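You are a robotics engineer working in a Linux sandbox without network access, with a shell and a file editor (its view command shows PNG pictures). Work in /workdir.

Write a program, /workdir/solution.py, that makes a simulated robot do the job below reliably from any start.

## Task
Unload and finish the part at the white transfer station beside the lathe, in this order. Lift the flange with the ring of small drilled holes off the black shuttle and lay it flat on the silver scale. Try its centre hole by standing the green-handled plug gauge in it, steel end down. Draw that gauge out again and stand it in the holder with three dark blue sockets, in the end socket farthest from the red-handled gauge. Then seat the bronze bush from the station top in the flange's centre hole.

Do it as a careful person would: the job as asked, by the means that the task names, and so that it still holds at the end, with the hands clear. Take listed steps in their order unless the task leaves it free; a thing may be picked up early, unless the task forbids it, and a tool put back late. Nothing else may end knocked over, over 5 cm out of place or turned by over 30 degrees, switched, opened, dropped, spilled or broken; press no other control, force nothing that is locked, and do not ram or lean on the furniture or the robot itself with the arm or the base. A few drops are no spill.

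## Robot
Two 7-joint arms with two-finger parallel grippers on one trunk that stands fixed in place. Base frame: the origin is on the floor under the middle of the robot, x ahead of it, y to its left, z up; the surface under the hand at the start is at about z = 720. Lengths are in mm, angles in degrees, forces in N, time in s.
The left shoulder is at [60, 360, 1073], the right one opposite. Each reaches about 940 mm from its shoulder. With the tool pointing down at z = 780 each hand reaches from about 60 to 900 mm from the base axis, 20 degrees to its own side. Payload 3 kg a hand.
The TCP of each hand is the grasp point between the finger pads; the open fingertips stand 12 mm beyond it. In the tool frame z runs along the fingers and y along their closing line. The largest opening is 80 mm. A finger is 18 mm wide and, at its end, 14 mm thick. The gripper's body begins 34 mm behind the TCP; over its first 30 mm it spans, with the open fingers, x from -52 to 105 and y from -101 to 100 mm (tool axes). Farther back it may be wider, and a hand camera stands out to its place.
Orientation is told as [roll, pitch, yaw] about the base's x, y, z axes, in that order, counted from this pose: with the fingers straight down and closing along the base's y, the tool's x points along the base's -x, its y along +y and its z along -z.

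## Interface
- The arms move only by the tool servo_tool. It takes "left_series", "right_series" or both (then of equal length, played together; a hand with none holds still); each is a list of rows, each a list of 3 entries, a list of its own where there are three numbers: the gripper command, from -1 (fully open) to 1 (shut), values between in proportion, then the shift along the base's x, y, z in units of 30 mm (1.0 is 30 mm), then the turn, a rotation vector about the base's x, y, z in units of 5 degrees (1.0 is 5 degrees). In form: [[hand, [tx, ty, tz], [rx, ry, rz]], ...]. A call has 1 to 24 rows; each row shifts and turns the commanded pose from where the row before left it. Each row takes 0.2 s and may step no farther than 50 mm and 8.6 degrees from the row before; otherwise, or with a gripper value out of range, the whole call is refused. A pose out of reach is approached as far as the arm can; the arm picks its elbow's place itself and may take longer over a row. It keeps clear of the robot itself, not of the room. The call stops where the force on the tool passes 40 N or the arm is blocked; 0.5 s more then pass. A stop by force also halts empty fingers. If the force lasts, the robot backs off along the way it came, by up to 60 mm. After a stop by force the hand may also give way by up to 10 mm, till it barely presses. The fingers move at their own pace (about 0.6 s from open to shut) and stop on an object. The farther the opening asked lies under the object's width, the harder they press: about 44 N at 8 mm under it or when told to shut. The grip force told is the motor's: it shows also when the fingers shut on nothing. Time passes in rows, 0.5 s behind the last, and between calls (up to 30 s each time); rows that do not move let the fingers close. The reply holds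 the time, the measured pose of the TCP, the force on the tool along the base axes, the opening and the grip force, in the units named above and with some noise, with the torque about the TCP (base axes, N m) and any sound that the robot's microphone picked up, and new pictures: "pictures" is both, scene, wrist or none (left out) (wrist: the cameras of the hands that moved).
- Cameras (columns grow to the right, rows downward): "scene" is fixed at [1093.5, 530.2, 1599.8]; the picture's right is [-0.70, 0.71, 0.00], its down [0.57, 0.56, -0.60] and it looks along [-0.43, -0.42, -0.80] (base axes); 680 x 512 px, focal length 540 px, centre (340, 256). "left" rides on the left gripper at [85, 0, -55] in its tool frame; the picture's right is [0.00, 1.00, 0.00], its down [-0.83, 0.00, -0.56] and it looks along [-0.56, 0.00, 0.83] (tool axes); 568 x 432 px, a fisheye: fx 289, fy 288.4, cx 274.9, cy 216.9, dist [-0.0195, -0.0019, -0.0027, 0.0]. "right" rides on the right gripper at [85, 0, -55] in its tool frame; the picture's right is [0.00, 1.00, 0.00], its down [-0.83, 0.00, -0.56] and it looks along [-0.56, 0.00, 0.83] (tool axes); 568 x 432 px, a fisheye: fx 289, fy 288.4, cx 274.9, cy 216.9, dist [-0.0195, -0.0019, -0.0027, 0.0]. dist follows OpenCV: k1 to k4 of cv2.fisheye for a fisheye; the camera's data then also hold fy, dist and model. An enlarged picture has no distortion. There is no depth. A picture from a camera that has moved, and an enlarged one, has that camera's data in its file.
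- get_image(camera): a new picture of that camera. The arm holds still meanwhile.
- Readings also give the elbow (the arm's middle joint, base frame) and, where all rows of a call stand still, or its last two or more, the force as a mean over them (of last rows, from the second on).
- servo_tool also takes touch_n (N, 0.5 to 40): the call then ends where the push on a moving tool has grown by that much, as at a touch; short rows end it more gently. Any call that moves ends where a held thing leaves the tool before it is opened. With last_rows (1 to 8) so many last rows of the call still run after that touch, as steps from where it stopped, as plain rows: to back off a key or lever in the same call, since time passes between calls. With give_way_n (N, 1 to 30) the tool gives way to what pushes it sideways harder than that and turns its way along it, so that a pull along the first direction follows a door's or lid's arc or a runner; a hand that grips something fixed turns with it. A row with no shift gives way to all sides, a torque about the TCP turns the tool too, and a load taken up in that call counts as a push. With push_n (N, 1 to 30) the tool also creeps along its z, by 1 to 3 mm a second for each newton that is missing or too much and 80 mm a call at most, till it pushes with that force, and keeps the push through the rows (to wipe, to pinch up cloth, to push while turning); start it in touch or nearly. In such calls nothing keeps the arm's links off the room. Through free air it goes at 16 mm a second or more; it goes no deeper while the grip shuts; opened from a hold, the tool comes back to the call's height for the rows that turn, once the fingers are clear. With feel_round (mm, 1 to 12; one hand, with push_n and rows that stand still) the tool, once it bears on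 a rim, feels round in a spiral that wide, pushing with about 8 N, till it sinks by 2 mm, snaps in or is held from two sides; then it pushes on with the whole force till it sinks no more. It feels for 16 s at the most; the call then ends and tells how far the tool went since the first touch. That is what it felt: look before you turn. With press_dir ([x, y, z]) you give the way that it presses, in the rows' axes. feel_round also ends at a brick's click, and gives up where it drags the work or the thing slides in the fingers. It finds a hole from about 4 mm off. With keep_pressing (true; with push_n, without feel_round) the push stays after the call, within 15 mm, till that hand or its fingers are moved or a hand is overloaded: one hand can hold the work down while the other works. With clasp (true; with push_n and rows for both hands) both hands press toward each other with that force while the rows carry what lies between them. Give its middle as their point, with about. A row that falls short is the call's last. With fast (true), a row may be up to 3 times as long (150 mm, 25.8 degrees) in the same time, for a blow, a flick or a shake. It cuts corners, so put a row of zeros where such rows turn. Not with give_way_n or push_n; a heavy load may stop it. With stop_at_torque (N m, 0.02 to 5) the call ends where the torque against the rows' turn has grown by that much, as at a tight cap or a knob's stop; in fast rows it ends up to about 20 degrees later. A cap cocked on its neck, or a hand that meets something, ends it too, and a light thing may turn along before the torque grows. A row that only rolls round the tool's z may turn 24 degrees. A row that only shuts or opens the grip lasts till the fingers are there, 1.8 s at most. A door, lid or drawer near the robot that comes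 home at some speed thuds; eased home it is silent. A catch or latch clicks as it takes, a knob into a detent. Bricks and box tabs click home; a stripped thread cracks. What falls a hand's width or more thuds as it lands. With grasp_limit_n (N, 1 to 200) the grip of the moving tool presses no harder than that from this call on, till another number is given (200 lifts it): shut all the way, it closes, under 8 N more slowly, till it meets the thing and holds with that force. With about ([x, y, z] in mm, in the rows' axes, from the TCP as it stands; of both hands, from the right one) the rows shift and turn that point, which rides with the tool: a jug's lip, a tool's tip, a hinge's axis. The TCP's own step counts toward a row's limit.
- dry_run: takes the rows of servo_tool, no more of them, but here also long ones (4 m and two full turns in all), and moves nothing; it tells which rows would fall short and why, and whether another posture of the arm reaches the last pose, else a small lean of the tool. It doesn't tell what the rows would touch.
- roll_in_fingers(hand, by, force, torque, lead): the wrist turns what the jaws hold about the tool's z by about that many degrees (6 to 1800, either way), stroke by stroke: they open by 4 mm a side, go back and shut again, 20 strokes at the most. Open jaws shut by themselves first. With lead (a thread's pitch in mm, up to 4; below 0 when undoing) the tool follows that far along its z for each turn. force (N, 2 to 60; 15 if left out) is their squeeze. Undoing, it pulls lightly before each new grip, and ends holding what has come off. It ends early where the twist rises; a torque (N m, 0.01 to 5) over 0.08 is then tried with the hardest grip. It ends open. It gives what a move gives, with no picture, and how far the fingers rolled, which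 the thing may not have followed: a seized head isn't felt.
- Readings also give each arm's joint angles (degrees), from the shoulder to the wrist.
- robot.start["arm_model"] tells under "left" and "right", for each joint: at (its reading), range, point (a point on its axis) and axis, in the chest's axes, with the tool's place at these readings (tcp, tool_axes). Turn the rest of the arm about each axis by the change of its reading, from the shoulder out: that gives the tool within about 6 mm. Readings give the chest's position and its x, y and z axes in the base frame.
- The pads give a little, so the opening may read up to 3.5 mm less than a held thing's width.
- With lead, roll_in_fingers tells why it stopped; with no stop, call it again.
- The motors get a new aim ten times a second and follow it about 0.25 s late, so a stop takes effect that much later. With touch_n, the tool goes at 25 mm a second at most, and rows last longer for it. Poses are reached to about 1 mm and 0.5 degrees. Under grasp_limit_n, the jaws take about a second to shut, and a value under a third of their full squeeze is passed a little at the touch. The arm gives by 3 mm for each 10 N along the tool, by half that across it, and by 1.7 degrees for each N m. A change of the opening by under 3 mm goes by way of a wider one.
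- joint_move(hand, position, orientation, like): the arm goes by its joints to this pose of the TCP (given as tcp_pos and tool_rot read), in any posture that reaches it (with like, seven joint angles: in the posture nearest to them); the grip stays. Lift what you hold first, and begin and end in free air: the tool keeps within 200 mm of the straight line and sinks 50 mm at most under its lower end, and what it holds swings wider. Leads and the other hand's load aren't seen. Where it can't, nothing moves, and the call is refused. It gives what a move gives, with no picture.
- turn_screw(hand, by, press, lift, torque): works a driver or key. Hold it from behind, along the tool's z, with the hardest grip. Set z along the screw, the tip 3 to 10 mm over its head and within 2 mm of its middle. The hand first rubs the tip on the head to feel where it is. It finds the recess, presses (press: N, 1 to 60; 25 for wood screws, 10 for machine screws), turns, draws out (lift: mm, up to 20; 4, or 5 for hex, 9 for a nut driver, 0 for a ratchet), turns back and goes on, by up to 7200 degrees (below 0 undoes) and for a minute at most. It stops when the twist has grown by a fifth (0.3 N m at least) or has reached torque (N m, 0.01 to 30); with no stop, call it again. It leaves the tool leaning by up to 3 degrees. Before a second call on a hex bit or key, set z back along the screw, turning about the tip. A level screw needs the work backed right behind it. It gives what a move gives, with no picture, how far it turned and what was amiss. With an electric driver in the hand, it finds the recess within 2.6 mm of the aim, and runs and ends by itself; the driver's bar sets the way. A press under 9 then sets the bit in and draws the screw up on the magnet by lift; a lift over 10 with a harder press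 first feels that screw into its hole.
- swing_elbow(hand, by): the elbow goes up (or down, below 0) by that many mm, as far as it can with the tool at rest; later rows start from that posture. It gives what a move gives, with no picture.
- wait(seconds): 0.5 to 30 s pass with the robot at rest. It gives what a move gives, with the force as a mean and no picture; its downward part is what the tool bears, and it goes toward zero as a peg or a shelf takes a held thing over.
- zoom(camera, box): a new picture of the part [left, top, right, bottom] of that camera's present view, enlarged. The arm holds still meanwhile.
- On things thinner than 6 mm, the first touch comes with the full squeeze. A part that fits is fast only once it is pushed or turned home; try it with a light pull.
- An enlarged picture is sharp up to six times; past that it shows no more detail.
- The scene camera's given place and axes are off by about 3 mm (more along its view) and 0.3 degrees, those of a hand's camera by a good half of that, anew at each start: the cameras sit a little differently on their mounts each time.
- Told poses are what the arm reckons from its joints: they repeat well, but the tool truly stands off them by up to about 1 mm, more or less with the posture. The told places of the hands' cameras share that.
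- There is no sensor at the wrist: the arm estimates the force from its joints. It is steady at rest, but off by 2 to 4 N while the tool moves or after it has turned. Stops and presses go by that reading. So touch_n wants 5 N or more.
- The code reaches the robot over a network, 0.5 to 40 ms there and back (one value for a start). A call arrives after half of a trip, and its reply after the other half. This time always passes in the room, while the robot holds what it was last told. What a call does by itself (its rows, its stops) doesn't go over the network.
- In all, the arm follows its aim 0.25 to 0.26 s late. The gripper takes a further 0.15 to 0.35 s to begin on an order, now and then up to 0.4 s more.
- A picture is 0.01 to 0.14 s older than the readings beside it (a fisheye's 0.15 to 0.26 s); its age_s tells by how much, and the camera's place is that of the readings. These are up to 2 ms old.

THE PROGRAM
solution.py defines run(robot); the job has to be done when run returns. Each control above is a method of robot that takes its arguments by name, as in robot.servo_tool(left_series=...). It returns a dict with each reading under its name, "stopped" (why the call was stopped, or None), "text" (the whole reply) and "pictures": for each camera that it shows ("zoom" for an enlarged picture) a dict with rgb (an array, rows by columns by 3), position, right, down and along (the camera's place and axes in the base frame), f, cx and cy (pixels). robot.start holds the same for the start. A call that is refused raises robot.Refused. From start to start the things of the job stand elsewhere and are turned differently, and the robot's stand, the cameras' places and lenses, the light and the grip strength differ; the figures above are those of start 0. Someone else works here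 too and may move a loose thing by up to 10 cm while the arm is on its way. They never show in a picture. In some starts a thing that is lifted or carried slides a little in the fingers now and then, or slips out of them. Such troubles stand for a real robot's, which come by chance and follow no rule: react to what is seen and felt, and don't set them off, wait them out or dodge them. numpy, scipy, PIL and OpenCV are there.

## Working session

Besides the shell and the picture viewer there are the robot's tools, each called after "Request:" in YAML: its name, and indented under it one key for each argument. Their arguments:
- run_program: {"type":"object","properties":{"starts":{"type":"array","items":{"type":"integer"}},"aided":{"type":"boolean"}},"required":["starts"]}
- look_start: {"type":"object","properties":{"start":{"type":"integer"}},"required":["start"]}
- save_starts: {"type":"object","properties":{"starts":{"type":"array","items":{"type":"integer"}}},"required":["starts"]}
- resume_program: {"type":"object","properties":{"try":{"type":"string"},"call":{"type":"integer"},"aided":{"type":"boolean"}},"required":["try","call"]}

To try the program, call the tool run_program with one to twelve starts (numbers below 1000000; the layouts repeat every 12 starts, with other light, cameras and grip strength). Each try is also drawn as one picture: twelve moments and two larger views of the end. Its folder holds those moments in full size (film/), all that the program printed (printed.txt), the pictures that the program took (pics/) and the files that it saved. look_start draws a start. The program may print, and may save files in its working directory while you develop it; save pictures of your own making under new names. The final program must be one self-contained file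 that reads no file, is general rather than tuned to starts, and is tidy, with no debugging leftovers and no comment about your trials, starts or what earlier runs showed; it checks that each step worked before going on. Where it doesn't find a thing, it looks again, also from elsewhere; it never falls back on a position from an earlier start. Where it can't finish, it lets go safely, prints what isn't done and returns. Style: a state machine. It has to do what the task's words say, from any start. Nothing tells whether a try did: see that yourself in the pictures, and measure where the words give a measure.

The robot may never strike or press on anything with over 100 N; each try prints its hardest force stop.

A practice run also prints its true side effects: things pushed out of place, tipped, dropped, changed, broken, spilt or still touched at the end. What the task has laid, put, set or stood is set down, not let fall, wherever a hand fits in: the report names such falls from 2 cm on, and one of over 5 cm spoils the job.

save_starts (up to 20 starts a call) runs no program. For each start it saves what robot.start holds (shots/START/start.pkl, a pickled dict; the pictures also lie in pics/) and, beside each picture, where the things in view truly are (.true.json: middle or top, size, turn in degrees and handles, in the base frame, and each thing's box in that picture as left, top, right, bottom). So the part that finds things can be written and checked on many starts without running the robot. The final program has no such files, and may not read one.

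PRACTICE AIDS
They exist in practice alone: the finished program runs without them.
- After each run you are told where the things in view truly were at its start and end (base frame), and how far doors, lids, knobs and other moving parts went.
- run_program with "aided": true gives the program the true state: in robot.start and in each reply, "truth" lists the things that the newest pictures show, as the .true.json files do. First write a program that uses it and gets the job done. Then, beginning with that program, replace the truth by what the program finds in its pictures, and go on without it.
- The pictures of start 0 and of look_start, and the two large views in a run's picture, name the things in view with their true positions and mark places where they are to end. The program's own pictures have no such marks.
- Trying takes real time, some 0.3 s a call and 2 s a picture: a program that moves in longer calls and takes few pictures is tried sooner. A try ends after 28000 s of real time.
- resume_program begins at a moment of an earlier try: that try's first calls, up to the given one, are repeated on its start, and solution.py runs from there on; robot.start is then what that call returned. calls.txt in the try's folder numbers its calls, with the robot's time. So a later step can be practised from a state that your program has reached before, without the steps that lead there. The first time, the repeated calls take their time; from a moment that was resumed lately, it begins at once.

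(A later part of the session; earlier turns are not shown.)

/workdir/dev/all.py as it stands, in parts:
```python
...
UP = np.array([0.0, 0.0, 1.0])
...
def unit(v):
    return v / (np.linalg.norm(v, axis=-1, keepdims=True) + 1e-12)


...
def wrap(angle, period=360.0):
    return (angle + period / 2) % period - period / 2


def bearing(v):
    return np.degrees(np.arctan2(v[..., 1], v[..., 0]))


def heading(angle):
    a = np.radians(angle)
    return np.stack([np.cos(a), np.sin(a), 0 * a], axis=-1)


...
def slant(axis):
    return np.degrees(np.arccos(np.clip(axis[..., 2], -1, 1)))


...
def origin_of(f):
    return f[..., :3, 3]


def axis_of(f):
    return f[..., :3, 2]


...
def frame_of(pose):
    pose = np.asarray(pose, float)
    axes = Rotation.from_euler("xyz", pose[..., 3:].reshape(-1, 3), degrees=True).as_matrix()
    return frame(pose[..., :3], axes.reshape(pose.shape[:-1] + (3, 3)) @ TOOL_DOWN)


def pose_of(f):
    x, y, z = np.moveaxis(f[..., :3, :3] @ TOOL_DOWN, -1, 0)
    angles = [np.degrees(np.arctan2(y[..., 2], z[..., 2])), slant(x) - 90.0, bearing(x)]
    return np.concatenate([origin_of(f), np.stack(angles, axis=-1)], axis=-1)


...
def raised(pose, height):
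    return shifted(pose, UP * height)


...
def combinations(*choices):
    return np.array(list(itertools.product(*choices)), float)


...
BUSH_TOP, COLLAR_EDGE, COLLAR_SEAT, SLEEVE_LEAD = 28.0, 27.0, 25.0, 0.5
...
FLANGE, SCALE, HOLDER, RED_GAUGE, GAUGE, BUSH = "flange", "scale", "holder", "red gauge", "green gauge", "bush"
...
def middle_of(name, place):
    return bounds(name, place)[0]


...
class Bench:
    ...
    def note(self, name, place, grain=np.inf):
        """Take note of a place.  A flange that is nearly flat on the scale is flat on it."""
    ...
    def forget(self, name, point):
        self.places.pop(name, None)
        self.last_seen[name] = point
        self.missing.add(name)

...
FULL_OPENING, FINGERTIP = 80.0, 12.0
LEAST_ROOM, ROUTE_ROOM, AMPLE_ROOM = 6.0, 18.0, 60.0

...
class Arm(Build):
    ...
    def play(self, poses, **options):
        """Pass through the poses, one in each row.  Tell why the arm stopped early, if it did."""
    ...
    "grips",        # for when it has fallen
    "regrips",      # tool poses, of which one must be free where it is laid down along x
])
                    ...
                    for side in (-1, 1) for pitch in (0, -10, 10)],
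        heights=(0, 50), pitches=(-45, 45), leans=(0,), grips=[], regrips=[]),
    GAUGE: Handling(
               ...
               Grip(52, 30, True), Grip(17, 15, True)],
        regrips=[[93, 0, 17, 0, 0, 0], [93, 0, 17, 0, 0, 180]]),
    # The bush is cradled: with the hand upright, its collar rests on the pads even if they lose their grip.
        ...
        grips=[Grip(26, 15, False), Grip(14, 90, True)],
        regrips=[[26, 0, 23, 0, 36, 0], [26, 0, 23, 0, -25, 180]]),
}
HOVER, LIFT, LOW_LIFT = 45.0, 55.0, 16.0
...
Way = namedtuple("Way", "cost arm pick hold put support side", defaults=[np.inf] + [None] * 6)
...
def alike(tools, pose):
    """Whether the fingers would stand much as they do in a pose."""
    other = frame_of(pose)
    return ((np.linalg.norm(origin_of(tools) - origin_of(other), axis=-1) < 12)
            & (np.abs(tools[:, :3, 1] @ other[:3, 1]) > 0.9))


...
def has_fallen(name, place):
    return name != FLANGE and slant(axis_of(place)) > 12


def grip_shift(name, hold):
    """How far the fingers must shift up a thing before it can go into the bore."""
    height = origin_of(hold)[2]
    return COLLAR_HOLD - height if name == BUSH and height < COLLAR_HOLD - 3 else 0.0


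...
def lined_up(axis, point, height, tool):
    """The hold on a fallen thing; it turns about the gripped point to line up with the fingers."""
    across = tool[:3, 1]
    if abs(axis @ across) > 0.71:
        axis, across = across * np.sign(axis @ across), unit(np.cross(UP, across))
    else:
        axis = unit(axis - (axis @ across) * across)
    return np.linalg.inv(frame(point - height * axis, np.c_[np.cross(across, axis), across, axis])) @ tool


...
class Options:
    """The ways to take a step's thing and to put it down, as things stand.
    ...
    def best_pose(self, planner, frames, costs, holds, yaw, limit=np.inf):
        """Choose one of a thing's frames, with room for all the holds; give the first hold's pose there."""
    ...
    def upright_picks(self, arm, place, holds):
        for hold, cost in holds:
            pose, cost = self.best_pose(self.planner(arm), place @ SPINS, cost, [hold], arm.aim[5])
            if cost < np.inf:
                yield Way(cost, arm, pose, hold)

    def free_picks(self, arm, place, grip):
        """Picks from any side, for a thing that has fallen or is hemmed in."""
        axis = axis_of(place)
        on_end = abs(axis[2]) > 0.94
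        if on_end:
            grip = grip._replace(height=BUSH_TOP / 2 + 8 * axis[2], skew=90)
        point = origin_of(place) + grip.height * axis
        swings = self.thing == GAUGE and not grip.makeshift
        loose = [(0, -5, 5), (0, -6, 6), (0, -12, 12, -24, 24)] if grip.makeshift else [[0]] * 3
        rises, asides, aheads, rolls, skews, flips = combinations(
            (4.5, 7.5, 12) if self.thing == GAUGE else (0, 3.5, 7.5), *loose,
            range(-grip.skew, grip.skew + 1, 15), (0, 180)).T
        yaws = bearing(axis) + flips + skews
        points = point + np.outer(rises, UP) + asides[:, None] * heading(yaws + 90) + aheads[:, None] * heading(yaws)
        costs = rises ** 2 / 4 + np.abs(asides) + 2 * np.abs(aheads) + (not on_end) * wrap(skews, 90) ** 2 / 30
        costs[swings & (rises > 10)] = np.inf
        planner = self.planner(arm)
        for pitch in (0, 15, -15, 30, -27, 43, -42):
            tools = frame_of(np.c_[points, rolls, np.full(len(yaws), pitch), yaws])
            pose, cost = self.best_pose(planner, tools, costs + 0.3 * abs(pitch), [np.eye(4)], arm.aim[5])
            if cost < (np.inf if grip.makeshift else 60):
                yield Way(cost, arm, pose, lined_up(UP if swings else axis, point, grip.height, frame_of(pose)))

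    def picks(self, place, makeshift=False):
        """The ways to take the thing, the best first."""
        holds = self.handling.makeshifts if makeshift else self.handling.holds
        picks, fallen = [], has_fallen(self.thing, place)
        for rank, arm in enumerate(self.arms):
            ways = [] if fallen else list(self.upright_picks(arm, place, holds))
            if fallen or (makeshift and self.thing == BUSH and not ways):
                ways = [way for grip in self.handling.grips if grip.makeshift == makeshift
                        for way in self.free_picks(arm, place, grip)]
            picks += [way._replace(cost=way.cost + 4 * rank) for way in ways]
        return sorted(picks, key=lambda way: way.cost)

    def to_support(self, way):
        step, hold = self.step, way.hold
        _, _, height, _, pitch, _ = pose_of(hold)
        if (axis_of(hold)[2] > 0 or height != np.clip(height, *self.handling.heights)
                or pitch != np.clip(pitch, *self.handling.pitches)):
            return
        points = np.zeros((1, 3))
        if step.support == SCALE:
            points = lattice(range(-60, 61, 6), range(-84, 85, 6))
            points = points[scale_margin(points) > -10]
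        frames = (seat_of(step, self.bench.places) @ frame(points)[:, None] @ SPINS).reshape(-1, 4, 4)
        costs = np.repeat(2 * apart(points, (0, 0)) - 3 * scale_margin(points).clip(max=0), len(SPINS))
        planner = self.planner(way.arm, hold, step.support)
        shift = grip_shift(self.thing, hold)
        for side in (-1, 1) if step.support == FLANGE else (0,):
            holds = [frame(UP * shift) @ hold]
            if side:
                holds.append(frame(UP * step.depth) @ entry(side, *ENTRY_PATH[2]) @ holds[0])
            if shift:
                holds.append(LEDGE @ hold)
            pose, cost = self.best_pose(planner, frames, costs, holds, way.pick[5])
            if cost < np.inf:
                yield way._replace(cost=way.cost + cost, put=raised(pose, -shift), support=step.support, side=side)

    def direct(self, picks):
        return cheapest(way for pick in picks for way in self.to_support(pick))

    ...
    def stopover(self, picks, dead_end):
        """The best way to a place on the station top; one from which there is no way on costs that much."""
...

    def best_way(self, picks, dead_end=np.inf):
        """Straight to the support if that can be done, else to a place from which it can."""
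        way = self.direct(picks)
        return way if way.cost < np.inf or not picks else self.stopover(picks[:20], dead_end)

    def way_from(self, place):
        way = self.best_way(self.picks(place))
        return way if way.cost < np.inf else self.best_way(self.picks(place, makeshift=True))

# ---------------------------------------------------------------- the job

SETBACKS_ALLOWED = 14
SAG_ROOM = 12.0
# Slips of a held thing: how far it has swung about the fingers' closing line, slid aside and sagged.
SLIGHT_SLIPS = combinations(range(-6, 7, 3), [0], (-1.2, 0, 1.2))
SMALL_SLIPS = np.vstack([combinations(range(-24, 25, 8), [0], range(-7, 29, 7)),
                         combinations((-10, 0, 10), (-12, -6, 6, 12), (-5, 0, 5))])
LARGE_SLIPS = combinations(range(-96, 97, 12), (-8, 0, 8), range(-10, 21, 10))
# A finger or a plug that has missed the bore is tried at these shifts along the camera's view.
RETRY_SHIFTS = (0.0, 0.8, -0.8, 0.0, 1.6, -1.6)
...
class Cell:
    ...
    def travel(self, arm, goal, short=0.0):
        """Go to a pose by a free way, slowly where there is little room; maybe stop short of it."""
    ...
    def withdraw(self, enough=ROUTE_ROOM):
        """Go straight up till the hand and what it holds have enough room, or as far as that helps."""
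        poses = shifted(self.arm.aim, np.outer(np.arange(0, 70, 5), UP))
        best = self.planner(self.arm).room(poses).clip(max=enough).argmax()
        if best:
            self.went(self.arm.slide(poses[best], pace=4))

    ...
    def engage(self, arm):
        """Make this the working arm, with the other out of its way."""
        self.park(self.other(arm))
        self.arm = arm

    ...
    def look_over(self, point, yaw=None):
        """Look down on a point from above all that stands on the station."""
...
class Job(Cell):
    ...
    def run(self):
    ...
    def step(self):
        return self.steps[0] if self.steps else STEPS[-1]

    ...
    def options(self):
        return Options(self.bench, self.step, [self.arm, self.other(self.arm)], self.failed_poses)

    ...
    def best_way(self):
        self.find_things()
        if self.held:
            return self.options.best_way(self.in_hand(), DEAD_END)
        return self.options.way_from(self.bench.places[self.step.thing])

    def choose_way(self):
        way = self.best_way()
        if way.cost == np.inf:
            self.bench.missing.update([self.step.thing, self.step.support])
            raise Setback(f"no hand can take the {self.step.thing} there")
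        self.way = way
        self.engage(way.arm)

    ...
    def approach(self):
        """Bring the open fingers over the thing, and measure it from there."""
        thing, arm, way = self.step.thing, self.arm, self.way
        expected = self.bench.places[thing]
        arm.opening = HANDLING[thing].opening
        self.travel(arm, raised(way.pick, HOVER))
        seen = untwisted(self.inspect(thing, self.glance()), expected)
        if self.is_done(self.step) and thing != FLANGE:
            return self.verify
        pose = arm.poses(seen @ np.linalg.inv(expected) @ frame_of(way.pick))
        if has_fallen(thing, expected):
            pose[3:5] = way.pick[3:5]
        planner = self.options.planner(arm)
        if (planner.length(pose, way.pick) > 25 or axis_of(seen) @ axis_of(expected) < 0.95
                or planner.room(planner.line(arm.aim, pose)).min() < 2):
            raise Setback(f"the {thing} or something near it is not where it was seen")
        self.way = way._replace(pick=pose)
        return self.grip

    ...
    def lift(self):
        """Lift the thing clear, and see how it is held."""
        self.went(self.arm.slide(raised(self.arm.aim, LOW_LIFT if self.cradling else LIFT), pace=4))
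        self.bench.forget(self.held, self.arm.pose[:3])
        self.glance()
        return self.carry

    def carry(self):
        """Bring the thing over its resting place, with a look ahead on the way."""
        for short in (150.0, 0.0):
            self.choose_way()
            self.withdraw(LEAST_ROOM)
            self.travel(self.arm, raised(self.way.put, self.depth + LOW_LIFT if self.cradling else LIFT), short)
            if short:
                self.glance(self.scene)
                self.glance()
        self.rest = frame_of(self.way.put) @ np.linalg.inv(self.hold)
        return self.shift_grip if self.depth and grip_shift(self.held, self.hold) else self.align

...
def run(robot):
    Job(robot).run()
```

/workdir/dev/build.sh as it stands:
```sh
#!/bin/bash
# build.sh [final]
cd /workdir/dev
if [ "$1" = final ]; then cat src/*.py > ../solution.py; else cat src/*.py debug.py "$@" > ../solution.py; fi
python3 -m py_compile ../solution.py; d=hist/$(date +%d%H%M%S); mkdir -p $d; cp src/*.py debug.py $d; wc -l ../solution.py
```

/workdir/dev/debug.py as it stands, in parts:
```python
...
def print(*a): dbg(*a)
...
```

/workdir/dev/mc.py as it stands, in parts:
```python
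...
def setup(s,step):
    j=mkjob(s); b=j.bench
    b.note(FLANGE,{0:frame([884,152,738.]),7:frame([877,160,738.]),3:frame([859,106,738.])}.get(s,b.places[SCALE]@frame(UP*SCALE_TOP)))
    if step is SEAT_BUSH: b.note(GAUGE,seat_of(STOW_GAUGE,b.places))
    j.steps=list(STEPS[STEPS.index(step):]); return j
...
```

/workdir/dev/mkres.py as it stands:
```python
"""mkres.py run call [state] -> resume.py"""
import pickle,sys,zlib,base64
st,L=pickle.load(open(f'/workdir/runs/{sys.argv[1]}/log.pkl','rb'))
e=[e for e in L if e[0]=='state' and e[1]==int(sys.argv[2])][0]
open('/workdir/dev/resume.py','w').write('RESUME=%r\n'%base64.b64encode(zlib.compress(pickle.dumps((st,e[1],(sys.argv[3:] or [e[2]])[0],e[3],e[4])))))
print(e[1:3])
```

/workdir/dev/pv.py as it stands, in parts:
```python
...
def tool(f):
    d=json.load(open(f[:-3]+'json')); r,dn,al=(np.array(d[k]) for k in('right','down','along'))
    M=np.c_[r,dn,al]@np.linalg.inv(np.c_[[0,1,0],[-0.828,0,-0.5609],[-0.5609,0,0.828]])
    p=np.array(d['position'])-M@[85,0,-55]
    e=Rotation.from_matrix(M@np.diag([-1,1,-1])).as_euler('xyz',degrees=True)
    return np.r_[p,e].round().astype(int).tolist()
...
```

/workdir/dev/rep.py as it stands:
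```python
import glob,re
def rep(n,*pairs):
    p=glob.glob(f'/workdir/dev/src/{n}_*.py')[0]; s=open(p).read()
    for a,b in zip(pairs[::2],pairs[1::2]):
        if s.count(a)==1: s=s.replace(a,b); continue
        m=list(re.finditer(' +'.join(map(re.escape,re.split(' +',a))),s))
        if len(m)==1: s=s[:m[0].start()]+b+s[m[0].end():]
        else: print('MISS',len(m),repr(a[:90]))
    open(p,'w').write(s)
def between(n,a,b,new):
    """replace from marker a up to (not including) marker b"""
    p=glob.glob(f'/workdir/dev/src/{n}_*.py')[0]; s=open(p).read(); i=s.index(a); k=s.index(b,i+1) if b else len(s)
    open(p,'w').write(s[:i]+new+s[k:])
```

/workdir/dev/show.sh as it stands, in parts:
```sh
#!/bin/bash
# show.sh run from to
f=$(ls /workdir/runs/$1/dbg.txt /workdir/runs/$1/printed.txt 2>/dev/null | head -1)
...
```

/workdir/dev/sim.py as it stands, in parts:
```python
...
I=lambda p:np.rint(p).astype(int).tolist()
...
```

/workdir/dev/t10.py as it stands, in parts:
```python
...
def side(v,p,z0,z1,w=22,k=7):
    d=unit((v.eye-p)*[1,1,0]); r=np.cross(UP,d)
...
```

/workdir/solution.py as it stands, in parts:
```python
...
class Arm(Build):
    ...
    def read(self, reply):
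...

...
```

```bash
cd /workdir/dev; cat > p1.py <<'EOF'
from rep import *
between(70,'    def free_picks(','    def to_support(','''    def free_picks(self, arm, place, grip):
        """Picks from any side, for a thing that has fallen or is hemmed in."""
        axis, grip = axis_of(place), suited(grip, place)
        point = origin_of(place) + grip.height * axis
        swings = self.thing == GAUGE and not grip.makeshift
        loose = [(0, -5, 5), (0, -6, 6), (0, -12, 12, -24, 24)] if grip.makeshift else [[0]] * 3
        rises, asides, aheads, rolls, skews, flips = combinations(
            self.handling.rises, *loose, range(-grip.skew, grip.skew + 1, 15), (0, 180)).T
        costs = rises ** 2 / 4 + np.abs(asides) + 2 * np.abs(aheads) + (not on_end(place)) * wrap(skews, 90) ** 2 / 30
        costs[swings & (rises > 10)] = np.inf
        planner = self.planner(arm)
        for pitch in (0, 15, -15, 30, -27, 43, -42):
            tools = tools_at(point, rises, asides, aheads, rolls, pitch + 0 * rolls, bearing(axis) + flips + skews)
            pose, cost = self.best_pose(planner, tools, costs + 0.3 * abs(pitch), [np.eye(4)], arm.aim[5])
            if cost < (np.inf if grip.makeshift else 60):
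                yield Way(cost, arm, pose, lined_up(UP if swings else axis, point, grip.height, frame_of(pose)))

    def narrow_picks(self, arm, place, grip):
        """The roomiest pick that a random search finds, for where there is hardly room for any."""
        axis, grip = axis_of(place), suited(grip, place)
        point = origin_of(place) + grip.height * axis
        planner, random = self.planner(arm), np.random.default_rng(0)
        for yaw in bearing(axis), bearing(-axis):
            middle = np.array([np.mean(self.handling.rises), 0, 0, 0, 0, yaw])
            spread = np.array([4, 6, 6, 26, 46, grip.skew])
            trials = random.uniform(-1, 1, (2000, 6))
            for _ in range(6):
                tools = tools_at(point, *(middle + spread * trials).T)
                poses = arm.poses(tools)
                room = np.min([planner.room(raised(poses, height)) for height in np.linspace(0, LIFT, 4)], axis=0)
                order = np.argsort(sum(2 * alike(tools, pose) for pose in self.failed) - room)
                best = trials[order[:20]]
                trials = np.vstack([best, (best.repeat(20, axis=0) + random.normal(0, 3 / spread, (400, 6))).clip(-1, 1)])
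            if room[order[0]] > NARROW_ROOM:
                yield Way(100 - 10 * room[order[0]], arm, poses[order[0]],
                          lined_up(axis, point, grip.height, tools[order[0]]))

    def picks(self, place, makeshift=False):
        """The ways to take the thing."""
        holds = self.handling.makeshifts if makeshift else self.handling.holds
        picks, fallen = [], has_fallen(self.thing, place)
        for rank, arm in enumerate(self.arms):
            ways = [] if fallen else list(self.upright_picks(arm, place, holds))
            if fallen or (makeshift and self.thing == BUSH and not ways):
                ways = [way for grip in self.handling.grips if grip.makeshift == makeshift
                        for way in self.free_picks(arm, place, grip)]
            picks += [way._replace(cost=way.cost + 4 * rank) for way in ways]
        return picks

''')
between(70,'    def best_way(',None,'''    def best_way(self, picks, dead_end=np.inf):
        """Straight to the support if that can be done, else to a place from which it can."""
        way = self.direct(picks)
        if way.cost == np.inf and picks:
            way = self.stopover(sorted(picks, key=lambda pick: pick.cost)[:20], dead_end)
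        return way

    def way_from(self, place):
        """The best way with a usual hold, else with a makeshift one, else with the least of room."""
        way = self.best_way(self.picks(place))
        if way.cost == np.inf:
            way = self.best_way(self.picks(place, makeshift=True))
        if way.cost == np.inf and (self.thing == BUSH or has_fallen(self.thing, place)):
            way = self.best_way([pick for arm in self.arms for grip in self.handling.grips if grip.makeshift
                                 for pick in self.narrow_picks(arm, place, grip)])
        return way


''')
rep(70,'''def grip_shift(''','''def on_end(place):
    return abs(axis_of(place)[2]) > 0.94


def suited(grip, place):
    """A bush that stands on either end is gripped near its top, from any side."""
    return grip._replace(height=BUSH_TOP / 2 + 8 * axis_of(place)[2], skew=90) if on_end(place) else grip


def tools_at(point, rises, asides, aheads, rolls, pitches, yaws):
    points = point + np.outer(rises, UP) + asides[:, None] * heading(yaws + 90) + aheads[:, None] * heading(yaws)
    return frame_of(np.c_[points, rolls, pitches, yaws])


def grip_shift(''',
'''    "regrips", ''','''    "rises",        # of the tool over the gripped point
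    "regrips", ''',
'grips=[], regrips=[]','grips=[], rises=(), regrips=[]',
'        regrips=[[93,','        rises=(4.5, 7.5, 12), regrips=[[93,',
'        regrips=[[26,','        rises=(0, 3.5, 7.5), regrips=[[26,')
rep(50,'LEAST_ROOM, ROUTE_ROOM, AMPLE_ROOM = 6.0,','NARROW_ROOM, LEAST_ROOM, ROUTE_ROOM, AMPLE_ROOM = 1.0, 6.0,')
rep(80,'pose)).min() < 2)','pose)).min() < 0)')
EOF
python3 p1.py; cat lib.py | head -8; cat > mc7.py <<'EOF'
from mc import *
D=pickle.load(open(sys.argv[2],'rb')); J={}; part=int(sys.argv[1]); ids=[int(a) for a in sys.argv[3:]] or [i for i,d in enumerate(D) if d[1]==3]
n0=Options.narrow_picks; used=[]
def np_(self,*a):
    r=list(n0(self,*a)); used.append(1); return r
Options.narrow_picks=np_
for i in ids[part::2]:
    s,k,P=D[i]; j=setup(s,STEPS[k]); th=j.step.thing; j.bench.note(th,P); chain=[]; t=time.time(); used.clear()
    w=j.options.way_from(P); S=np.linalg.inv(j.bench.station)
    if not used: continue
    msg='X'
    if w.cost<np.inf:
        arm=w.arm; msg='%s %s room %.0f'%(arm.name,I(pose_of(S@frame_of(w.pick))[2:]),j.options.planner(arm).room(w.pick[None])[0])
        try:
            j.engage(arm); j.look_over(origin_of(P),w.pick[5]); arm.opening=arm.width=52; j.travel(arm,raised(w.pick,HOVER)); msg+=' in'
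            arm.play([w.pick]); j.held,j.hold=th,w.hold; arm.opening=0; arm.width=32; arm.play([raised(w.pick,LOW_LIFT if j.cradling else LIFT)]); j.bench.forget(th,w.pick[:3])
            j.choose_way(); j.withdraw(LEAST_ROOM); j.travel(arm,raised(j.way.put,LIFT)); msg+=' out %s'%j.way.support
        except Setback as e: msg+=' FAIL %s'%e
    print(i,s,I(middle_of(th,S@P)),I(slant(axis_of(P))),msg,'%.0f'%(time.time()-t),flush=True)
EOF
A="moves.pkl 14 16 22 31 34 44 86 88 112 114 154 157 158 159 160 162"; (OMP_NUM_THREADS=1 python3 mc7.py 0 $A > o0.txt & OMP_NUM_THREADS=1 python3 mc7.py 1 $A > o1.txt; wait); cat o0.txt o1.txt | sort -n
```

```text
import glob, pickle, json, sys, time
sys.path.insert(0,'/workdir/dev')
exec(compile(''.join(open(f).read() for f in sorted(glob.glob('/workdir/dev/src/*.py'))),'/workdir/dev/all.py','exec'))
open('/workdir/dev/all.py','w').write(''.join(open(f).read() for f in sorted(glob.glob('/workdir/dev/src/*.py'))))
from tab import truth
from mont import mont
from geo import loadpic
np.set_printoptions(precision=2,suppress=True,linewidth=200)
14 1 [-419, -200, 14] 0 right [30, -26, -1, -69] room 9 in out flange 6
16 1 [-417, -218, 14] 0 right [27, -26, -8, -73] room 4 in out flange 5
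22 1 [-359, -237, 14] 0 left [30, 1, -32, -90] room 2 in out None 6
31 2 [-421, -220, 14] 0 right [30, 2, -34, -113] room 1 in out None 7
34 2 [-415, -229, 14] 0 X 5
44 3 [-396, -246, 14] 0 X 4
86 6 [-359, -265, 14] 0 X 4
88 6 [-453, -215, 14] 0 right [30, -25, -13, -62] room 3 in out None 6
112 8 [-410, -266, 14] 0 right [30, 17, -31, 71] room 8 in out None 5
114 8 [-392, -271, 14] 0 right [30, 11, -31, 72] room 8 in out None 6
154 11 [-380, -278, 14] 0 left [30, -14, -30, 90] room 11 in out None 8
157 11 [-405, -264, 14] 0 right [30, 19, -31, 72] room 6 in out None 6
158 11 [-422, -219, 14] 0 right [26, -26, -8, -73] room 3 in out flange 6
159 11 [-421, -264, 14] 0 right [30, 26, -29, 68] room 7 in out None 6
160 11 [-395, -231, 14] 0 left [30, -26, -27, -71] room 11 in out None 6
162 11 [-408, -222, 14] 0 right [25, -26, -8, -74] room 2 in out flange 5
```

```bash
cd /workdir/dev; python3 mkres.py 058_start150 132; cat > x13.py <<'EOF'
def EXPERIMENT(j):
    j.setbacks[j.step]=9; j.run()
EOF
bash build.sh resume.py x13.py; (OMP_NUM_THREADS=1 python3 mc7.py 0 falls.pkl > o0.txt & OMP_NUM_THREADS=1 python3 mc7.py 1 falls.pkl > o1.txt; wait); cat o0.txt o1.txt | sort -n
```

```text
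(132, 'locate')
2279 ../solution.py
11 0 [-341, -300, 16] 83 right [23, -15, -40, 83] room 12 in out None 4
13 0 [-221, -235, 16] 83 right [23, 22, 15, -160] room 2 in out None 5
14 0 [-243, -244, 16] 83 left [23, -14, -7, -11] room 9 in out None 4
31 1 [-157, -243, 16] 83 left [23, 2, -25, -15] room 8 in out None 6
35 1 [-159, -258, 16] 83 right [23, 17, -19, -19] room 5 FAIL the right arm finds no free way 14
64 3 [-250, -341, 16] 83 right [23, 17, 44, -118] room 10 in out None 7
65 3 [-260, -284, 16] 83 left [23, -9, 17, 38] room 4 in out None 6
68 3 [-278, -276, 16] 83 left [23, -18, 6, -29] room 4 in out None 5
69 3 [-236, -313, 16] 83 left [23, -22, 9, 26] room 2 in out None 6
70 3 [-483, -268, 16] 83 right [23, 26, 46, -49] room 2 in out None 5
71 3 [-362, -289, 16] 83 right [23, -7, -30, 78] room 11 in out None 5
82 4 [-292, -221, 16] 83 right [23, -22, 37, 26] room 4 in out None 5
106 5 [-401, -224, 16] 83 right [23, -23, -12, -76] room 2 in out None 5
156 8 [-206, -278, 16] 83 right [23, -21, -20, 140] room 2 in out None 7
157 8 [-204, -275, 16] 83 right [23, 24, 3, -55] room 2 FAIL the right arm finds no free way 19
161 8 [-280, -283, 16] 83 left [23, -20, 24, -49] room 3 in out None 10
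174 9 [-282, -244, 25] 83 left [24, -24, 3, 25] room 2 in out None 6
176 9 [-295, -228, 16] 83 right [23, -23, 14, 13] room 2 in out None 10
177 9 [-321, -227, 16] 83 right [23, -9, -29, -56] room 5 in out None 10
194 10 [-211, -272, 16] 83 right [23, 17, -12, 60] room 5 in out None 9
208 11 [-373, -252, 16] 83 X 5
211 11 [-177, -260, 16] 83 right [23, -14, 20, 39] room 7 in out None 9
```

Request:
resume_program:
  try: "058_start150"
  call: 132
  aided: true

```text
start 150: the program ran to its end; ended at 572 s after 209 calls; force stops 0; side effects: none; picture: runs/059_start150/film.png
truly, at the start (base frame, mm): drilled flange middle [771.0, 346.0, 798.0], turned -45.0 degrees; parts scale middle [882.0, 168.0, 729.0], turned 126.0 degrees; green plug gauge middle [407.0, 36.0, 777.0], turned -46.0 degrees; drilled flange bore top [774.0, 343.0, 783.0], turned 11.0 degrees; left gauge socket top [457.0, -18.0, 728.0], turned -45.0 degrees; bronze bush middle [658.0, -46.0, 734.0], turned 33.0 degrees; red plug gauge middle [540.0, -101.0, 785.0], turned -45.0 degrees; gauge holder middle [498.0, -59.0, 736.0], turned -45.0 degrees; shuttle middle [770.0, 347.0, 757.0], slid to 0.0 (shut 0.0, open 340.0)
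truly, at the end (base frame, mm): drilled flange middle [876.0, 168.0, 754.0], turned 80.0 degrees; parts scale middle [882.0, 168.0, 729.0], turned 126.0 degrees; green plug gauge middle [457.0, -19.0, 785.0], turned -177.0 degrees; drilled flange bore top [876.0, 168.0, 738.0], turned 135.0 degrees; left gauge socket top [457.0, -19.0, 728.0], turned -45.0 degrees; bronze bush middle [876.0, 167.0, 753.0], turned -62.0 degrees; shuttle middle [770.0, 347.0, 757.0], slid to 0.0 (shut 0.0, open 340.0)
truly, parts that move: shuttle slides from 0 (shut) to 340 (open) mm: 0 at the start, 0 to 0 on the way, 0 at the end; parts scale tare button slides from 0 (shut) to 2 (open) mm: -0 at the start, -0 to -0 on the way, -0 at the end; jog handwheel turns from 0 (shut) to 360 (open) degrees: 0 at the start, 0 to 0 on the way, 0 at the end; shuttle valve turns from -40 (shut) to 40 (open) degrees: -40 at the start, -40 to -40 on the way, -40 at the end; station air cock turns from 0 (shut) to 90 (open) degrees: 90 at the start, 90 to 90 on the way, 90 at the end
cpu 76 {'the arm did not get through (stopped in row 23 (left hand): ': 1, 'the bush is not in the fingers.': 3, 'the bush or something near it is not where it was seen.': 1} ['The job is done.']
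```

```bash
cd /workdir/dev; W=170 bash show.sh 059_start150 | grep -v "way cost inf" | uniq | head -50
```

```text
== #132 t=0 cpu=1 locate [bush -> flange] left at [660. -48.4 781.9 0. -12.1 -55. ] w 51.7
 way left hold [1.3 30.9 -25.4] pick [630, -111, 750, -26, -23, -32] put [663, 14, 751, 0, -25, -110] None 0 cost 89 of 2 (0.5s)
 way left hold [2.2 29.1 -26. ] pick [631, -111, 748, -26, -24, -32] put [664, 13, 749, 0, -26, -110] None 0 cost 85 of 2 (0.5s)
== #135 t=223 cpu=13 approach [bush -> flange] left at [631.2 -118.4 974.4 0. 0.1 -114.7] w 51.7
 inspect #142 bush [631.7 -116.2 735. ] tilt 0.3 err [1.7 -0.2 1. ] tt 0 [0.82, 0.87, 0.88, 0.82, 0.82, 0.99]
== #142 t=239 cpu=14 grip [bush -> flange] left at [629.6 -111. 791.9 -26.3 -23.8 -31.9] w 51.7
 #147 left touch_n=10.0 [630.1 -108.5 750.1 -25.7 -23.6 -32.2] F [1. -0.4 3.2] w 51.5 
 #148 left grasp_limit_n=8.0 [629.6 -108.1 749.6 -25.9 -23.5 -32.2] F [0.7 0.3 4.4] w 36.3 
== #148 t=249 cpu=14 lift [bush -> flange] left at [629.6 -108.1 749.6 -25.9 -23.5 -32.2] w 36.3
 hold #154 [-6.5 2.2 29.1 -0. -26. -0. ] bush [629.9 -118.6 789.7] tilt 23.6 err [-3.1 -2.6 2.7] tt 7 [0.31, 0.35, 0.36, 0.35]
== #154 t=253 cpu=24 carry [bush -> flange] left at [630.7 -108.3 802.7 -25.9 -23.4 -32.1] w 34.8
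 way left hold [2.2 29.1 -26. ] pick [630, -108, 804, -26, -23, -32] put [664, 13, 749, 0, -26, -110] None 0 cost 36 of 1 (0.6s)
 hold #164 [-6.5 2.2 29.1 -0. -26. -0. ] bush [630.4 -112.7 790. ] tilt 22.7 err [-3.6 -2.7 4. ] tt 6 [0.28, 0.34, 0.32, 0.33]
 way left hold [2.2 29.1 -26. ] pick [632, -103, 804, -25, -24, -36] put [664, 13, 749, 0, -26, -110] None 0 cost 36 of 1 (0.4s)
 #165 left [663.7 12.3 803.5 -0.2 -25.8 -108.9] F [3. 0.8 0.6] w 27.0 STOP the held thing left the toolis now the measured one 
SETBACK the arm did not get through (STOP the held thing left the toolis now the measured one).
== #165 t=282 cpu=34 recover [bush -> flange] left at [663.7 12.3 803.5 -0.2 -25.8 -108.9] w 27.0
== #165 t=282 cpu=34 carry [bush -> flange] left at [663.7 12.3 803.5 -0.2 -25.8 -108.9] w 27.0
 way left hold [2.2 29.1 -26. ] pick [664, 12, 804, 0, -26, -109] put [664, 13, 749, 0, -26, -110] None 0 cost 32 of 1 (0.4s)
SETBACK the bush is not in the fingers.
== #166 t=284 cpu=35 recover [bush -> flange] left at [663.9 12.4 805.1 -0.1 -25.8 -110.3] w 0.0
 TRUTH put bronze bush [712.0, 53.0, 737.0] -> [715.0, 53.0, 737.0] tilt 83
== #167 t=286 cpu=35 locate [bush -> flange] left at [664. 12.4 805. -0.1 -25.8 -110.2] w 52.2
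 review #170: bush [716.6 51.1 736.2] tilt 83.0 err [1.6 -1.9 -0.8] tt 83 g1.0
 way right hold [0. 26. 82.8] pick [728, 50, 738, 0, 0, 160] put [736, 69, 750, 0, 52, 170] None 0 cost 163 of 8 (1.1s)
 way right hold [0. 26. 82.8] pick [728, 50, 738, 0, 0, 160] put [736, 69, 750, 0, 52, 170] None 0 cost 160 of 8 (0.7s)
== #181 t=313 cpu=43 approach [bush -> flange] right at [716.8 50.1 974.8 0.2 0. 59.8] w 80.0
 review #184: bush [713.5 52.7 736.3] tilt 83.6 err [-1.5 -0.3 -0.7] tt 83 g0.5
 inspect #185 bush [713.1 52.7 736.3] tilt 83.6 err [-1.9 -0.3 -0.7] tt 83 [0.98]
SETBACK the bush or something near it is not where it was seen.
== #185 t=323 cpu=45 recover [bush -> flange] right at [728.2 49.7 782.9 -0.1 0. 159.9] w 52.1
== #186 t=326 cpu=45 locate [bush -> flange] right at [728.1 49.8 782.9 -0.1 0. 159.9] w 52.1
 way right hold [0. 26. 83.4] pick [712, 41, 738, 0, 0, 69] put [728, 22, 750, 0, 52, 130] None 0 cost 164 of 7 (0.9s)
 way right hold [0. 26. 83.4] pick [712, 41, 738, 0, 0, 69] put [728, 22, 750, 0, 52, 130] None 0 cost 162 of 7 (1.1s)
== #188 t=331 cpu=49 approach [bush -> flange] right at [711.9 51.9 974.8 -0.2 -0.1 100.1] w 52.1
 inspect #192 bush [714.5 53.9 736.1] tilt 83.6 err [-0.5 0.9 -0.9] tt 83 [0.91]
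== #192 t=341 cpu=50 grip [bush -> flange] right at [711.4 40.2 782.3 0. 0.1 69.1] w 52.1
 #195 right touch_n=10.0 [712.9 41.8 737.1 0. 0.1 69.1] F [-0.8 -0.5 2.5] w 52.1 
 #196 right grasp_limit_n=8.0 [712.9 41.9 737.2 0. 0.1 69.1] F [-0.7 -0.8 2.2] w 35.1 
== #196 t=350 cpu=50 lift [bush -> flange] right at [712.9 41.9 737.2 0. 0.1 69.1] w 35.1
 #197 right [713. 41.9 791.4 0. 0.1 69.1] F [0.4 -0.7 0.5] w 21.1 STOP the held thing left the toolis now the measured one 
SETBACK the bush is not in the fingers.
== #197 t=353 cpu=50 recover [bush -> flange] right at [713. 41.9 791.4 0. 0.1 69.1] w 21.1
== #198 t=355 cpu=50 locate [bush -> flange] right at [713.1 41.9 791.4 0. 0.1 69.1] w 51.7
 review #213: bush [701.1 -23. 734.7] tilt 180.0 err [0.1 0. 0.7] tt 180 g1.0
 way right hold [0. 2.5 27. ] pick [701, -23, 746, 0, -27, -45] put [744, 93, 746, 0, -27, 60] None 0 cost 636 of 1 (0.9s)
 way left hold [0. 6. 27.] pick [699, -24, 743, 0, -27, -60] put [668, 49, 745, 0, 40, -150] None 0 cost 412 of 2 (0.8s)
== #229 t=406 cpu=55 approach [bush -> flange] left at [548.7 537.8 1083.4 -0.3 0. -0.2] w 52.2
 inspect #251 bush [702.4 -23.3 734.7] tilt 180.0 err [1.4 -0.3 0.7] tt 180 [0.8, 0.82, 0.86, 0.8, 0.8, 0.83]
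== #251 t=431 cpu=57 grip [bush -> flange] left at [699.5 -24.1 787.5 -0.5 -27.2 -60.1] w 52.2
```

```bash
cd /workdir/dev; W=170 bash show.sh 059_start150 251 | grep -v "way cost inf\|== .*\(recover\|approach\|release\|lower\)" | uniq | head -28; cat > p1.py <<'EOF'
from rep import *
rep(70,'''    """The hold on a fallen thing; it turns about the gripped point to line up with the fingers."""
    across = tool[:3, 1]
    if abs(axis @ across) > 0.71:
''','''    """The hold on a thing; unless it stands on end, it turns about the gripped point to line up with the fingers."""
    across = tool[:3, 1]
    if on_end(axis):
        across = unit(across - (across @ axis) * axis)
    elif abs(axis @ across) > 0.71:
''',
'''def on_end(place):
    return abs(axis_of(place)[2]) > 0.94''','''def on_end(axis):
    return abs(axis[2]) > 0.94''',
'def suited(grip, place):','def suited(grip, axis):',
'8 * axis_of(place)[2], skew=90) if on_end(place)','8 * axis[2], skew=90) if on_end(axis)',
'(not on_end(place))','(not on_end(axis))',
'''in."""
        axis, grip = axis_of(place), suited(grip, place)
''','''in."""
        axis = axis_of(place)
        grip = suited(grip, axis)
''',
'''        axis, grip = axis_of(place), suited(grip, place)
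''','''        axis = axis_of(place)
        grip = suited(grip, axis)
''',
'''        _, _, height, _, pitch, _ = pose_of(hold)
        if (axis_of(hold)[2] > 0 or height''','''        _, _, height, roll, pitch, _ = pose_of(hold)
        if (axis_of(hold)[2] > 0 or abs(roll) > (20 if self.thing == FLANGE else 10)
                or height''',
'''                trials = np.vstack([best, (best.repeat(20, axis=0) + random.normal(0, 3 / spread, (400, 6))).clip(-1, 1)])
''','''                trials = np.vstack([best, random.normal(best.repeat(20, axis=0), 3 / spread).clip(-1, 1)])
''')
rep(80,'raised(self.arm.aim, LOW_LIFT if self.cradling else LIFT)','raised(self.arm.aim, LOW_LIFT if self.held == BUSH else LIFT)',
'self.depth + LOW_LIFT if self.cradling else LIFT','self.depth + LOW_LIFT if self.held == BUSH else LIFT')
EOF
python3 p1.py; bash build.sh resume.py x13.py; awk 'length>120' src/*.py
```

```text
 inspect #251 bush [702.4 -23.3 734.7] tilt 180.0 err [1.4 -0.3 0.7] tt 180 [0.8, 0.82, 0.86, 0.8, 0.8, 0.83]
== #251 t=431 cpu=57 grip [bush -> flange] left at [699.5 -24.1 787.5 -0.5 -27.2 -60.1] w 52.2
 #255 left touch_n=10.0 [702.2 -22.9 741.9 0.1 -27. -60. ] F [1.5 -0.4 1.9] w 52.2 
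 #256 left grasp_limit_n=8.0 [702.2 -22.9 742. 0.1 -27. -60. ] F [1.2 -0.4 1.8] w 29.8 
== #256 t=442 cpu=57 lift [bush -> flange] left at [702.2 -22.9 742. 0.1 -27. -60. ] w 29.8
 hold #261 [-0.9 -0.9 7.5 -179.9 28.2 -179.9] bush [702.4 -22.3 790.1] tilt 178.9 err [1.4 1.7 1.1] tt 180 [0.52, 0.72, 0.71]
== #261 t=447 cpu=61 carry [bush -> flange] left at [702.2 -23.6 796.6 0.1 -27.1 -60. ] w 29.8
 way left hold [-0.9 7.5 28.2] pick [702, -23, 798, 0, -27, -60] put [668, 51, 744, 0, 39, -150] None 0 cost 371 of 1 (1.0s)
 hold #268 [-1.8 -0.9 7.5 -179.9 28.2 -179.9] bush [699. -17.4 854.8] tilt 176.8 err [1. 2.6 1.8] tt 178 [0.71, 0.71, 0.69]
 way left hold [-0.9 7.5 28.2] pick [699, -20, 863, 0, -25, -62] put [668, 50, 743, 0, 39, -150] None 0 cost 371 of 1 (0.7s)
 #269 left [643.9 34.5 860. 1.6 9.4 -95.4] F [0.3 0.1 1.6] w 16.3 STOP the held thing left the toolis now the measured one ['heard: thud']
SETBACK the bush is not in the fingers.
== #270 t=466 cpu=66 locate [bush -> flange] left at [645.1 35.7 859.3 1.6 9.4 -95.4] w 52.4
 review #271: bush [660.8 88.4 734. ] tilt 0.0 err [0.8 3.4 0. ] tt 0 g2.3
 way left hold [0. 17. 28.] pick [661, 88, 737, 0, 28, -45] put [875, 164, 756, 0, 28, -170] flange 1 cost 75 of 6 (0.0s)
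 way left hold [0. 17. 20.] pick [662, 85, 737, 0, 20, -45] put [875, 164, 756, 0, 20, -180] flange -1 cost 28 of 10 (0.1s)
 inspect #279 bush [662.4 84.5 734. ] tilt 0.0 err [2.4 -0.5 0. ] tt 0 [0.94]
== #279 t=478 cpu=69 grip [bush -> flange] left at [662.5 86.1 781.9 0.1 19.7 -44.5] w 52.4
 #284 left touch_n=10.0 [661.8 85.4 736.6 0.1 20.4 -44.5] F [-0.2 -1.6 0.1] w 52.4 
 #285 left grasp_limit_n=8.0 [662.2 85.3 736.5 0. 20.5 -44.4] F [0.2 -1. -0.6] w 29.8 
== #285 t=488 cpu=69 lift [bush -> flange] left at [662.2 85.3 736.5 0. 20.5 -44.4] w 29.8
 hold #289 [-0.3 -0.2 15.7 -0. 20.4 -0. ] bush [662.5 85.1 750.7] tilt 0.1 err [1.5 -0.9 0.7] tt 0 [0.66, 0.97]
== #289 t=490 cpu=70 carry [bush -> flange] left at [662.1 85.1 752.4 0.1 20.5 -44.4] w 29.8
 way left hold [-0.2 15.7 20.4] pick [662, 84, 753, 0, 20, -45] put [875, 164, 755, 0, 20, -180] flange -1 cost 9 of 1 (0.0s)
 hold #294 [0.4 -0.9 15.7 -0. 20.4 -0. ] bush [735.9 127.6 805.8] tilt 20.1 err [0.9 -0.4 0.8] tt 20 [0.98, 0.96]
 way left hold [-0.9 15.7 20.4] pick [735, 128, 808, 0, 0, -108] put [875, 165, 755, 0, 20, -180] flange -1 cost 8 of 1 (0.0s)
== #296 t=505 cpu=71 shift_grip [bush -> flange] left at [874.1 165.4 795.5 0.2 20.9 -179.9] w 29.8
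 hold #299 [0.7 -1.9 15.7 -0. 20.4 -0. ] bush [874.8 163.6 794. ] tilt 0.5 err [-0.2 -1.4 1. ] tt 0 [0.97, 0.97]
2284 ../solution.py
```

Request:
resume_program:
  try: "058_start150"
  call: 132
  aided: true

```text
start 150: the program ran to its end; ended at 462 s after 162 calls; force stops 0; side effects: none; picture: runs/060_start150/film.png
truly, at the start (base frame, mm): drilled flange middle [771.0, 346.0, 798.0], turned -45.0 degrees; parts scale middle [882.0, 168.0, 729.0], turned 126.0 degrees; green plug gauge middle [407.0, 36.0, 777.0], turned -46.0 degrees; drilled flange bore top [774.0, 343.0, 783.0], turned 11.0 degrees; left gauge socket top [457.0, -18.0, 728.0], turned -45.0 degrees; bronze bush middle [658.0, -46.0, 734.0], turned 33.0 degrees; red plug gauge middle [540.0, -101.0, 785.0], turned -45.0 degrees; gauge holder middle [498.0, -59.0, 736.0], turned -45.0 degrees; shuttle middle [770.0, 347.0, 757.0], slid to 0.0 (shut 0.0, open 340.0)
truly, at the end (base frame, mm): drilled flange middle [874.0, 160.0, 754.0], turned 80.0 degrees; parts scale middle [882.0, 168.0, 729.0], turned 126.0 degrees; green plug gauge middle [457.0, -19.0, 785.0], turned -177.0 degrees; drilled flange bore top [874.0, 160.0, 738.0], turned 135.0 degrees; left gauge socket top [457.0, -19.0, 728.0], turned -45.0 degrees; bronze bush middle [873.0, 160.0, 753.0], turned 148.0 degrees; shuttle middle [770.0, 347.0, 757.0], slid to 0.0 (shut 0.0, open 340.0)
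truly, parts that move: shuttle slides from 0 (shut) to 340 (open) mm: 0 at the start, 0 to 0 on the way, 0 at the end; shuttle valve turns from -40 (shut) to 40 (open) degrees: -40 at the start, -40 to -40 on the way, -40 at the end; parts scale tare button slides from 0 (shut) to 2 (open) mm: -0 at the start, -0 to -0 on the way, -0 at the end; station air cock turns from 0 (shut) to 90 (open) degrees: 90 at the start, 90 to 90 on the way, 90 at the end
cpu 34 {} ['The job is done.']
```

```bash
cd /workdir/dev; W=170 bash show.sh 060_start150 | grep -v "way cost inf\|== .*\(recover\|approach\|release\|lower\)" | uniq | head -30; grep route ../runs/060_start150/dbg.txt | head -5 | cut -c1-250
```

```text
== #132 t=0 cpu=0 locate [bush -> flange] left at [660. -48.4 781.9 0. -12.1 -55. ] w 51.7
 way left hold [4.8 29.7 -23.2] pick [630, -111, 750, -26, -23, -32] put [665, 14, 750, -26, -23, -89] None 0 cost 107 of 2 (0.6s)
 way right hold [4.8 28.2 -23.3] pick [630, -111, 748, -26, -23, -32] put [661, 12, 752, -24, -12, -30] None 0 cost 125 of 2 (0.6s)
 inspect #151 bush [631.2 -117.5 734. ] tilt 0.0 err [1.2 -1.5 0. ] tt 0 [0.91]
== #151 t=251 cpu=13 grip [bush -> flange] right at [629.8 -110.5 793.2 -26.2 -23.2 -32.1] w 52.1
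 #156 right touch_n=10.0 [630.2 -109.6 749.6 -25.5 -23.4 -32.8] F [-4.5 -4.2 3.9] w 51.5 
 TRUTH moved bronze bush [630.0, -116.0, 734.0] -> [633.0, -115.0, 735.0] tilt 3
 #157 right grasp_limit_n=8.0 [630.2 -109.3 749.1 -25.4 -23.3 -32.7] F [-2.1 -0.4 2.4] w 36.3 
== #157 t=261 cpu=13 lift [bush -> flange] right at [630.2 -109.3 749.1 -25.4 -23.3 -32.7] w 36.3
 hold #162 [-6.2 0.4 29.6 -17.4 -24.1 7.4] bush [632.4 -116.3 748.5] tilt 7.7 err [0.4 0.7 0.5] tt 8 [0.41, 0.58, 0.89]
== #162 t=264 cpu=16 carry [bush -> flange] right at [629.5 -110.1 763.8 -25.8 -23.3 -32.6] w 35.0
 way right hold [0.4 29.6 -24.1] pick [629, -109, 764, -26, -23, -32] put [692, 12, 750, -17, -24, 7] None 0 cost 54 of 1 (0.4s)
 hold #167 [-5.9 0.5 29.9 -17.3 -24.2 7.4] bush [636.4 -109.1 748.3] tilt 7.0 err [0.4 0.9 0.3] tt 7 [0.85, 0.93]
 way right hold [0.5 29.9 -24.2] pick [633, -102, 764, -26, -23, -30] put [692, 12, 750, -17, -24, 7] None 0 cost 54 of 1 (0.3s)
== #168 t=274 cpu=18 align [bush -> flange] right at [693. 11.2 765.4 -17. -24.3 7.2] w 35.0
 hold #171 [-6.4 0.6 29.9 -17.3 -24.2 7.4] bush [699.5 10.7 749.7] tilt 0.3 err [0.5 0.7 0.7] tt 0 [0.95, 0.95]
 #174 right touch_n=10 [692.8 12.1 747.1 -17.1 -24.4 7.2] F [0. 1.8 6.2] w 35.7 
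== #178 t=285 cpu=18 locate [bush -> flange] right at [692.1 11.4 792.2 -17.3 -24. 7.3] w 52.2
 way left hold [0. 17. 20.] pick [700, 12, 737, 0, 20, 60] put [875, 164, 756, 0, 20, -180] flange -1 cost 36 of 11 (0.1s)
 way left hold [0. 17. 20.] pick [700, 12, 737, 0, 20, 60] put [875, 164, 756, 0, 20, -180] flange -1 cost 32 of 11 (0.1s)
 inspect #196 bush [699.2 12. 734. ] tilt 0.0 err [0.2 1. 0. ] tt 0 [0.97]
== #196 t=315 cpu=20 grip [bush -> flange] left at [698.6 11.8 782. 0.1 20.2 60. ] w 51.7
 #200 left touch_n=10.0 [699.3 12.2 737.1 -0.4 19.9 59.9] F [1.3 -0.3 0.5] w 51.7 
 #201 left grasp_limit_n=8.0 [699.3 12.1 737.3 -0.4 19.9 59.9] F [1.2 -0.5 0.7] w 29.8 
== #201 t=324 cpu=20 lift [bush -> flange] left at [699.3 12.1 737.3 -0.4 19.9 59.9] w 29.8
 hold #205 [0. -0.5 17. -0. 20. -0. ] bush [698.7 12.1 750. ] tilt 0.4 err [0.7 1.1 -0. ] tt 0 [0.97, 0.97]
== #205 t=327 cpu=21 carry [bush -> flange] left at [699.2 11.9 753. -0.4 19.9 59.9] w 29.8
 way left hold [-0.5 17. 20. ] pick [699, 12, 753, 0, 20, 60] put [875, 165, 756, 0, 20, -180] flange -1 cost 11 of 1 (0.0s)
 hold #211 [2.7 -0.1 19.5 -0. -0.2 -0. ] bush [762.1 68.6 786.1] tilt 0.1 err [1.1 0.6 0.1] tt 0 [0.23, 0.43, 0.86]
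 way left hold [-0.1 19.5 -0.2] pick [765, 68, 791, 0, 0, 10] put [725, 73, 739, 0, 0, 30] None 0 cost 33 of 1 (0.5s)
    route left [673, 43, 974, 8, -8, -77] [632, -119, 975, 0, 0, -115] room 10 (0.3s)
    route left [548, 538, 1083, 0, 0, 0] room 46 (0.0s)
    route right [570, -74, 912, -11, -17, -43] [630, -111, 793, -26, -23, -32] room 5 (0.4s)
    route right [692, 12, 766, -17, -24, 7] room 2 (0.0s)
    route right [692, 12, 786, -17, -24, 7] [692, 12, 766, -17, -24, 7] room 9 (0.0s)
```

```bash
cd /workdir; bash dev/build.sh final; wc -l solution.py; awk 'length>120' solution.py; python3 -c "import ast;ast.parse(open('solution.py').read())"; ls runs | tail -5; cat dev/build.sh
```

```text
2169 ../solution.py
2169 solution.py
058_start153
058_start154
058_start155
059_start150
060_start150
#!/bin/bash
# build.sh [final]
cd /workdir/dev
if [ "$1" = final ]; then cat src/*.py > ../solution.py; else cat src/*.py debug.py "$@" > ../solution.py; fi
python3 -m py_compile ../solution.py; d=hist/$(date +%d%H%M%S); mkdir -p $d; cp src/*.py debug.py $d; wc -l ../solution.py
```

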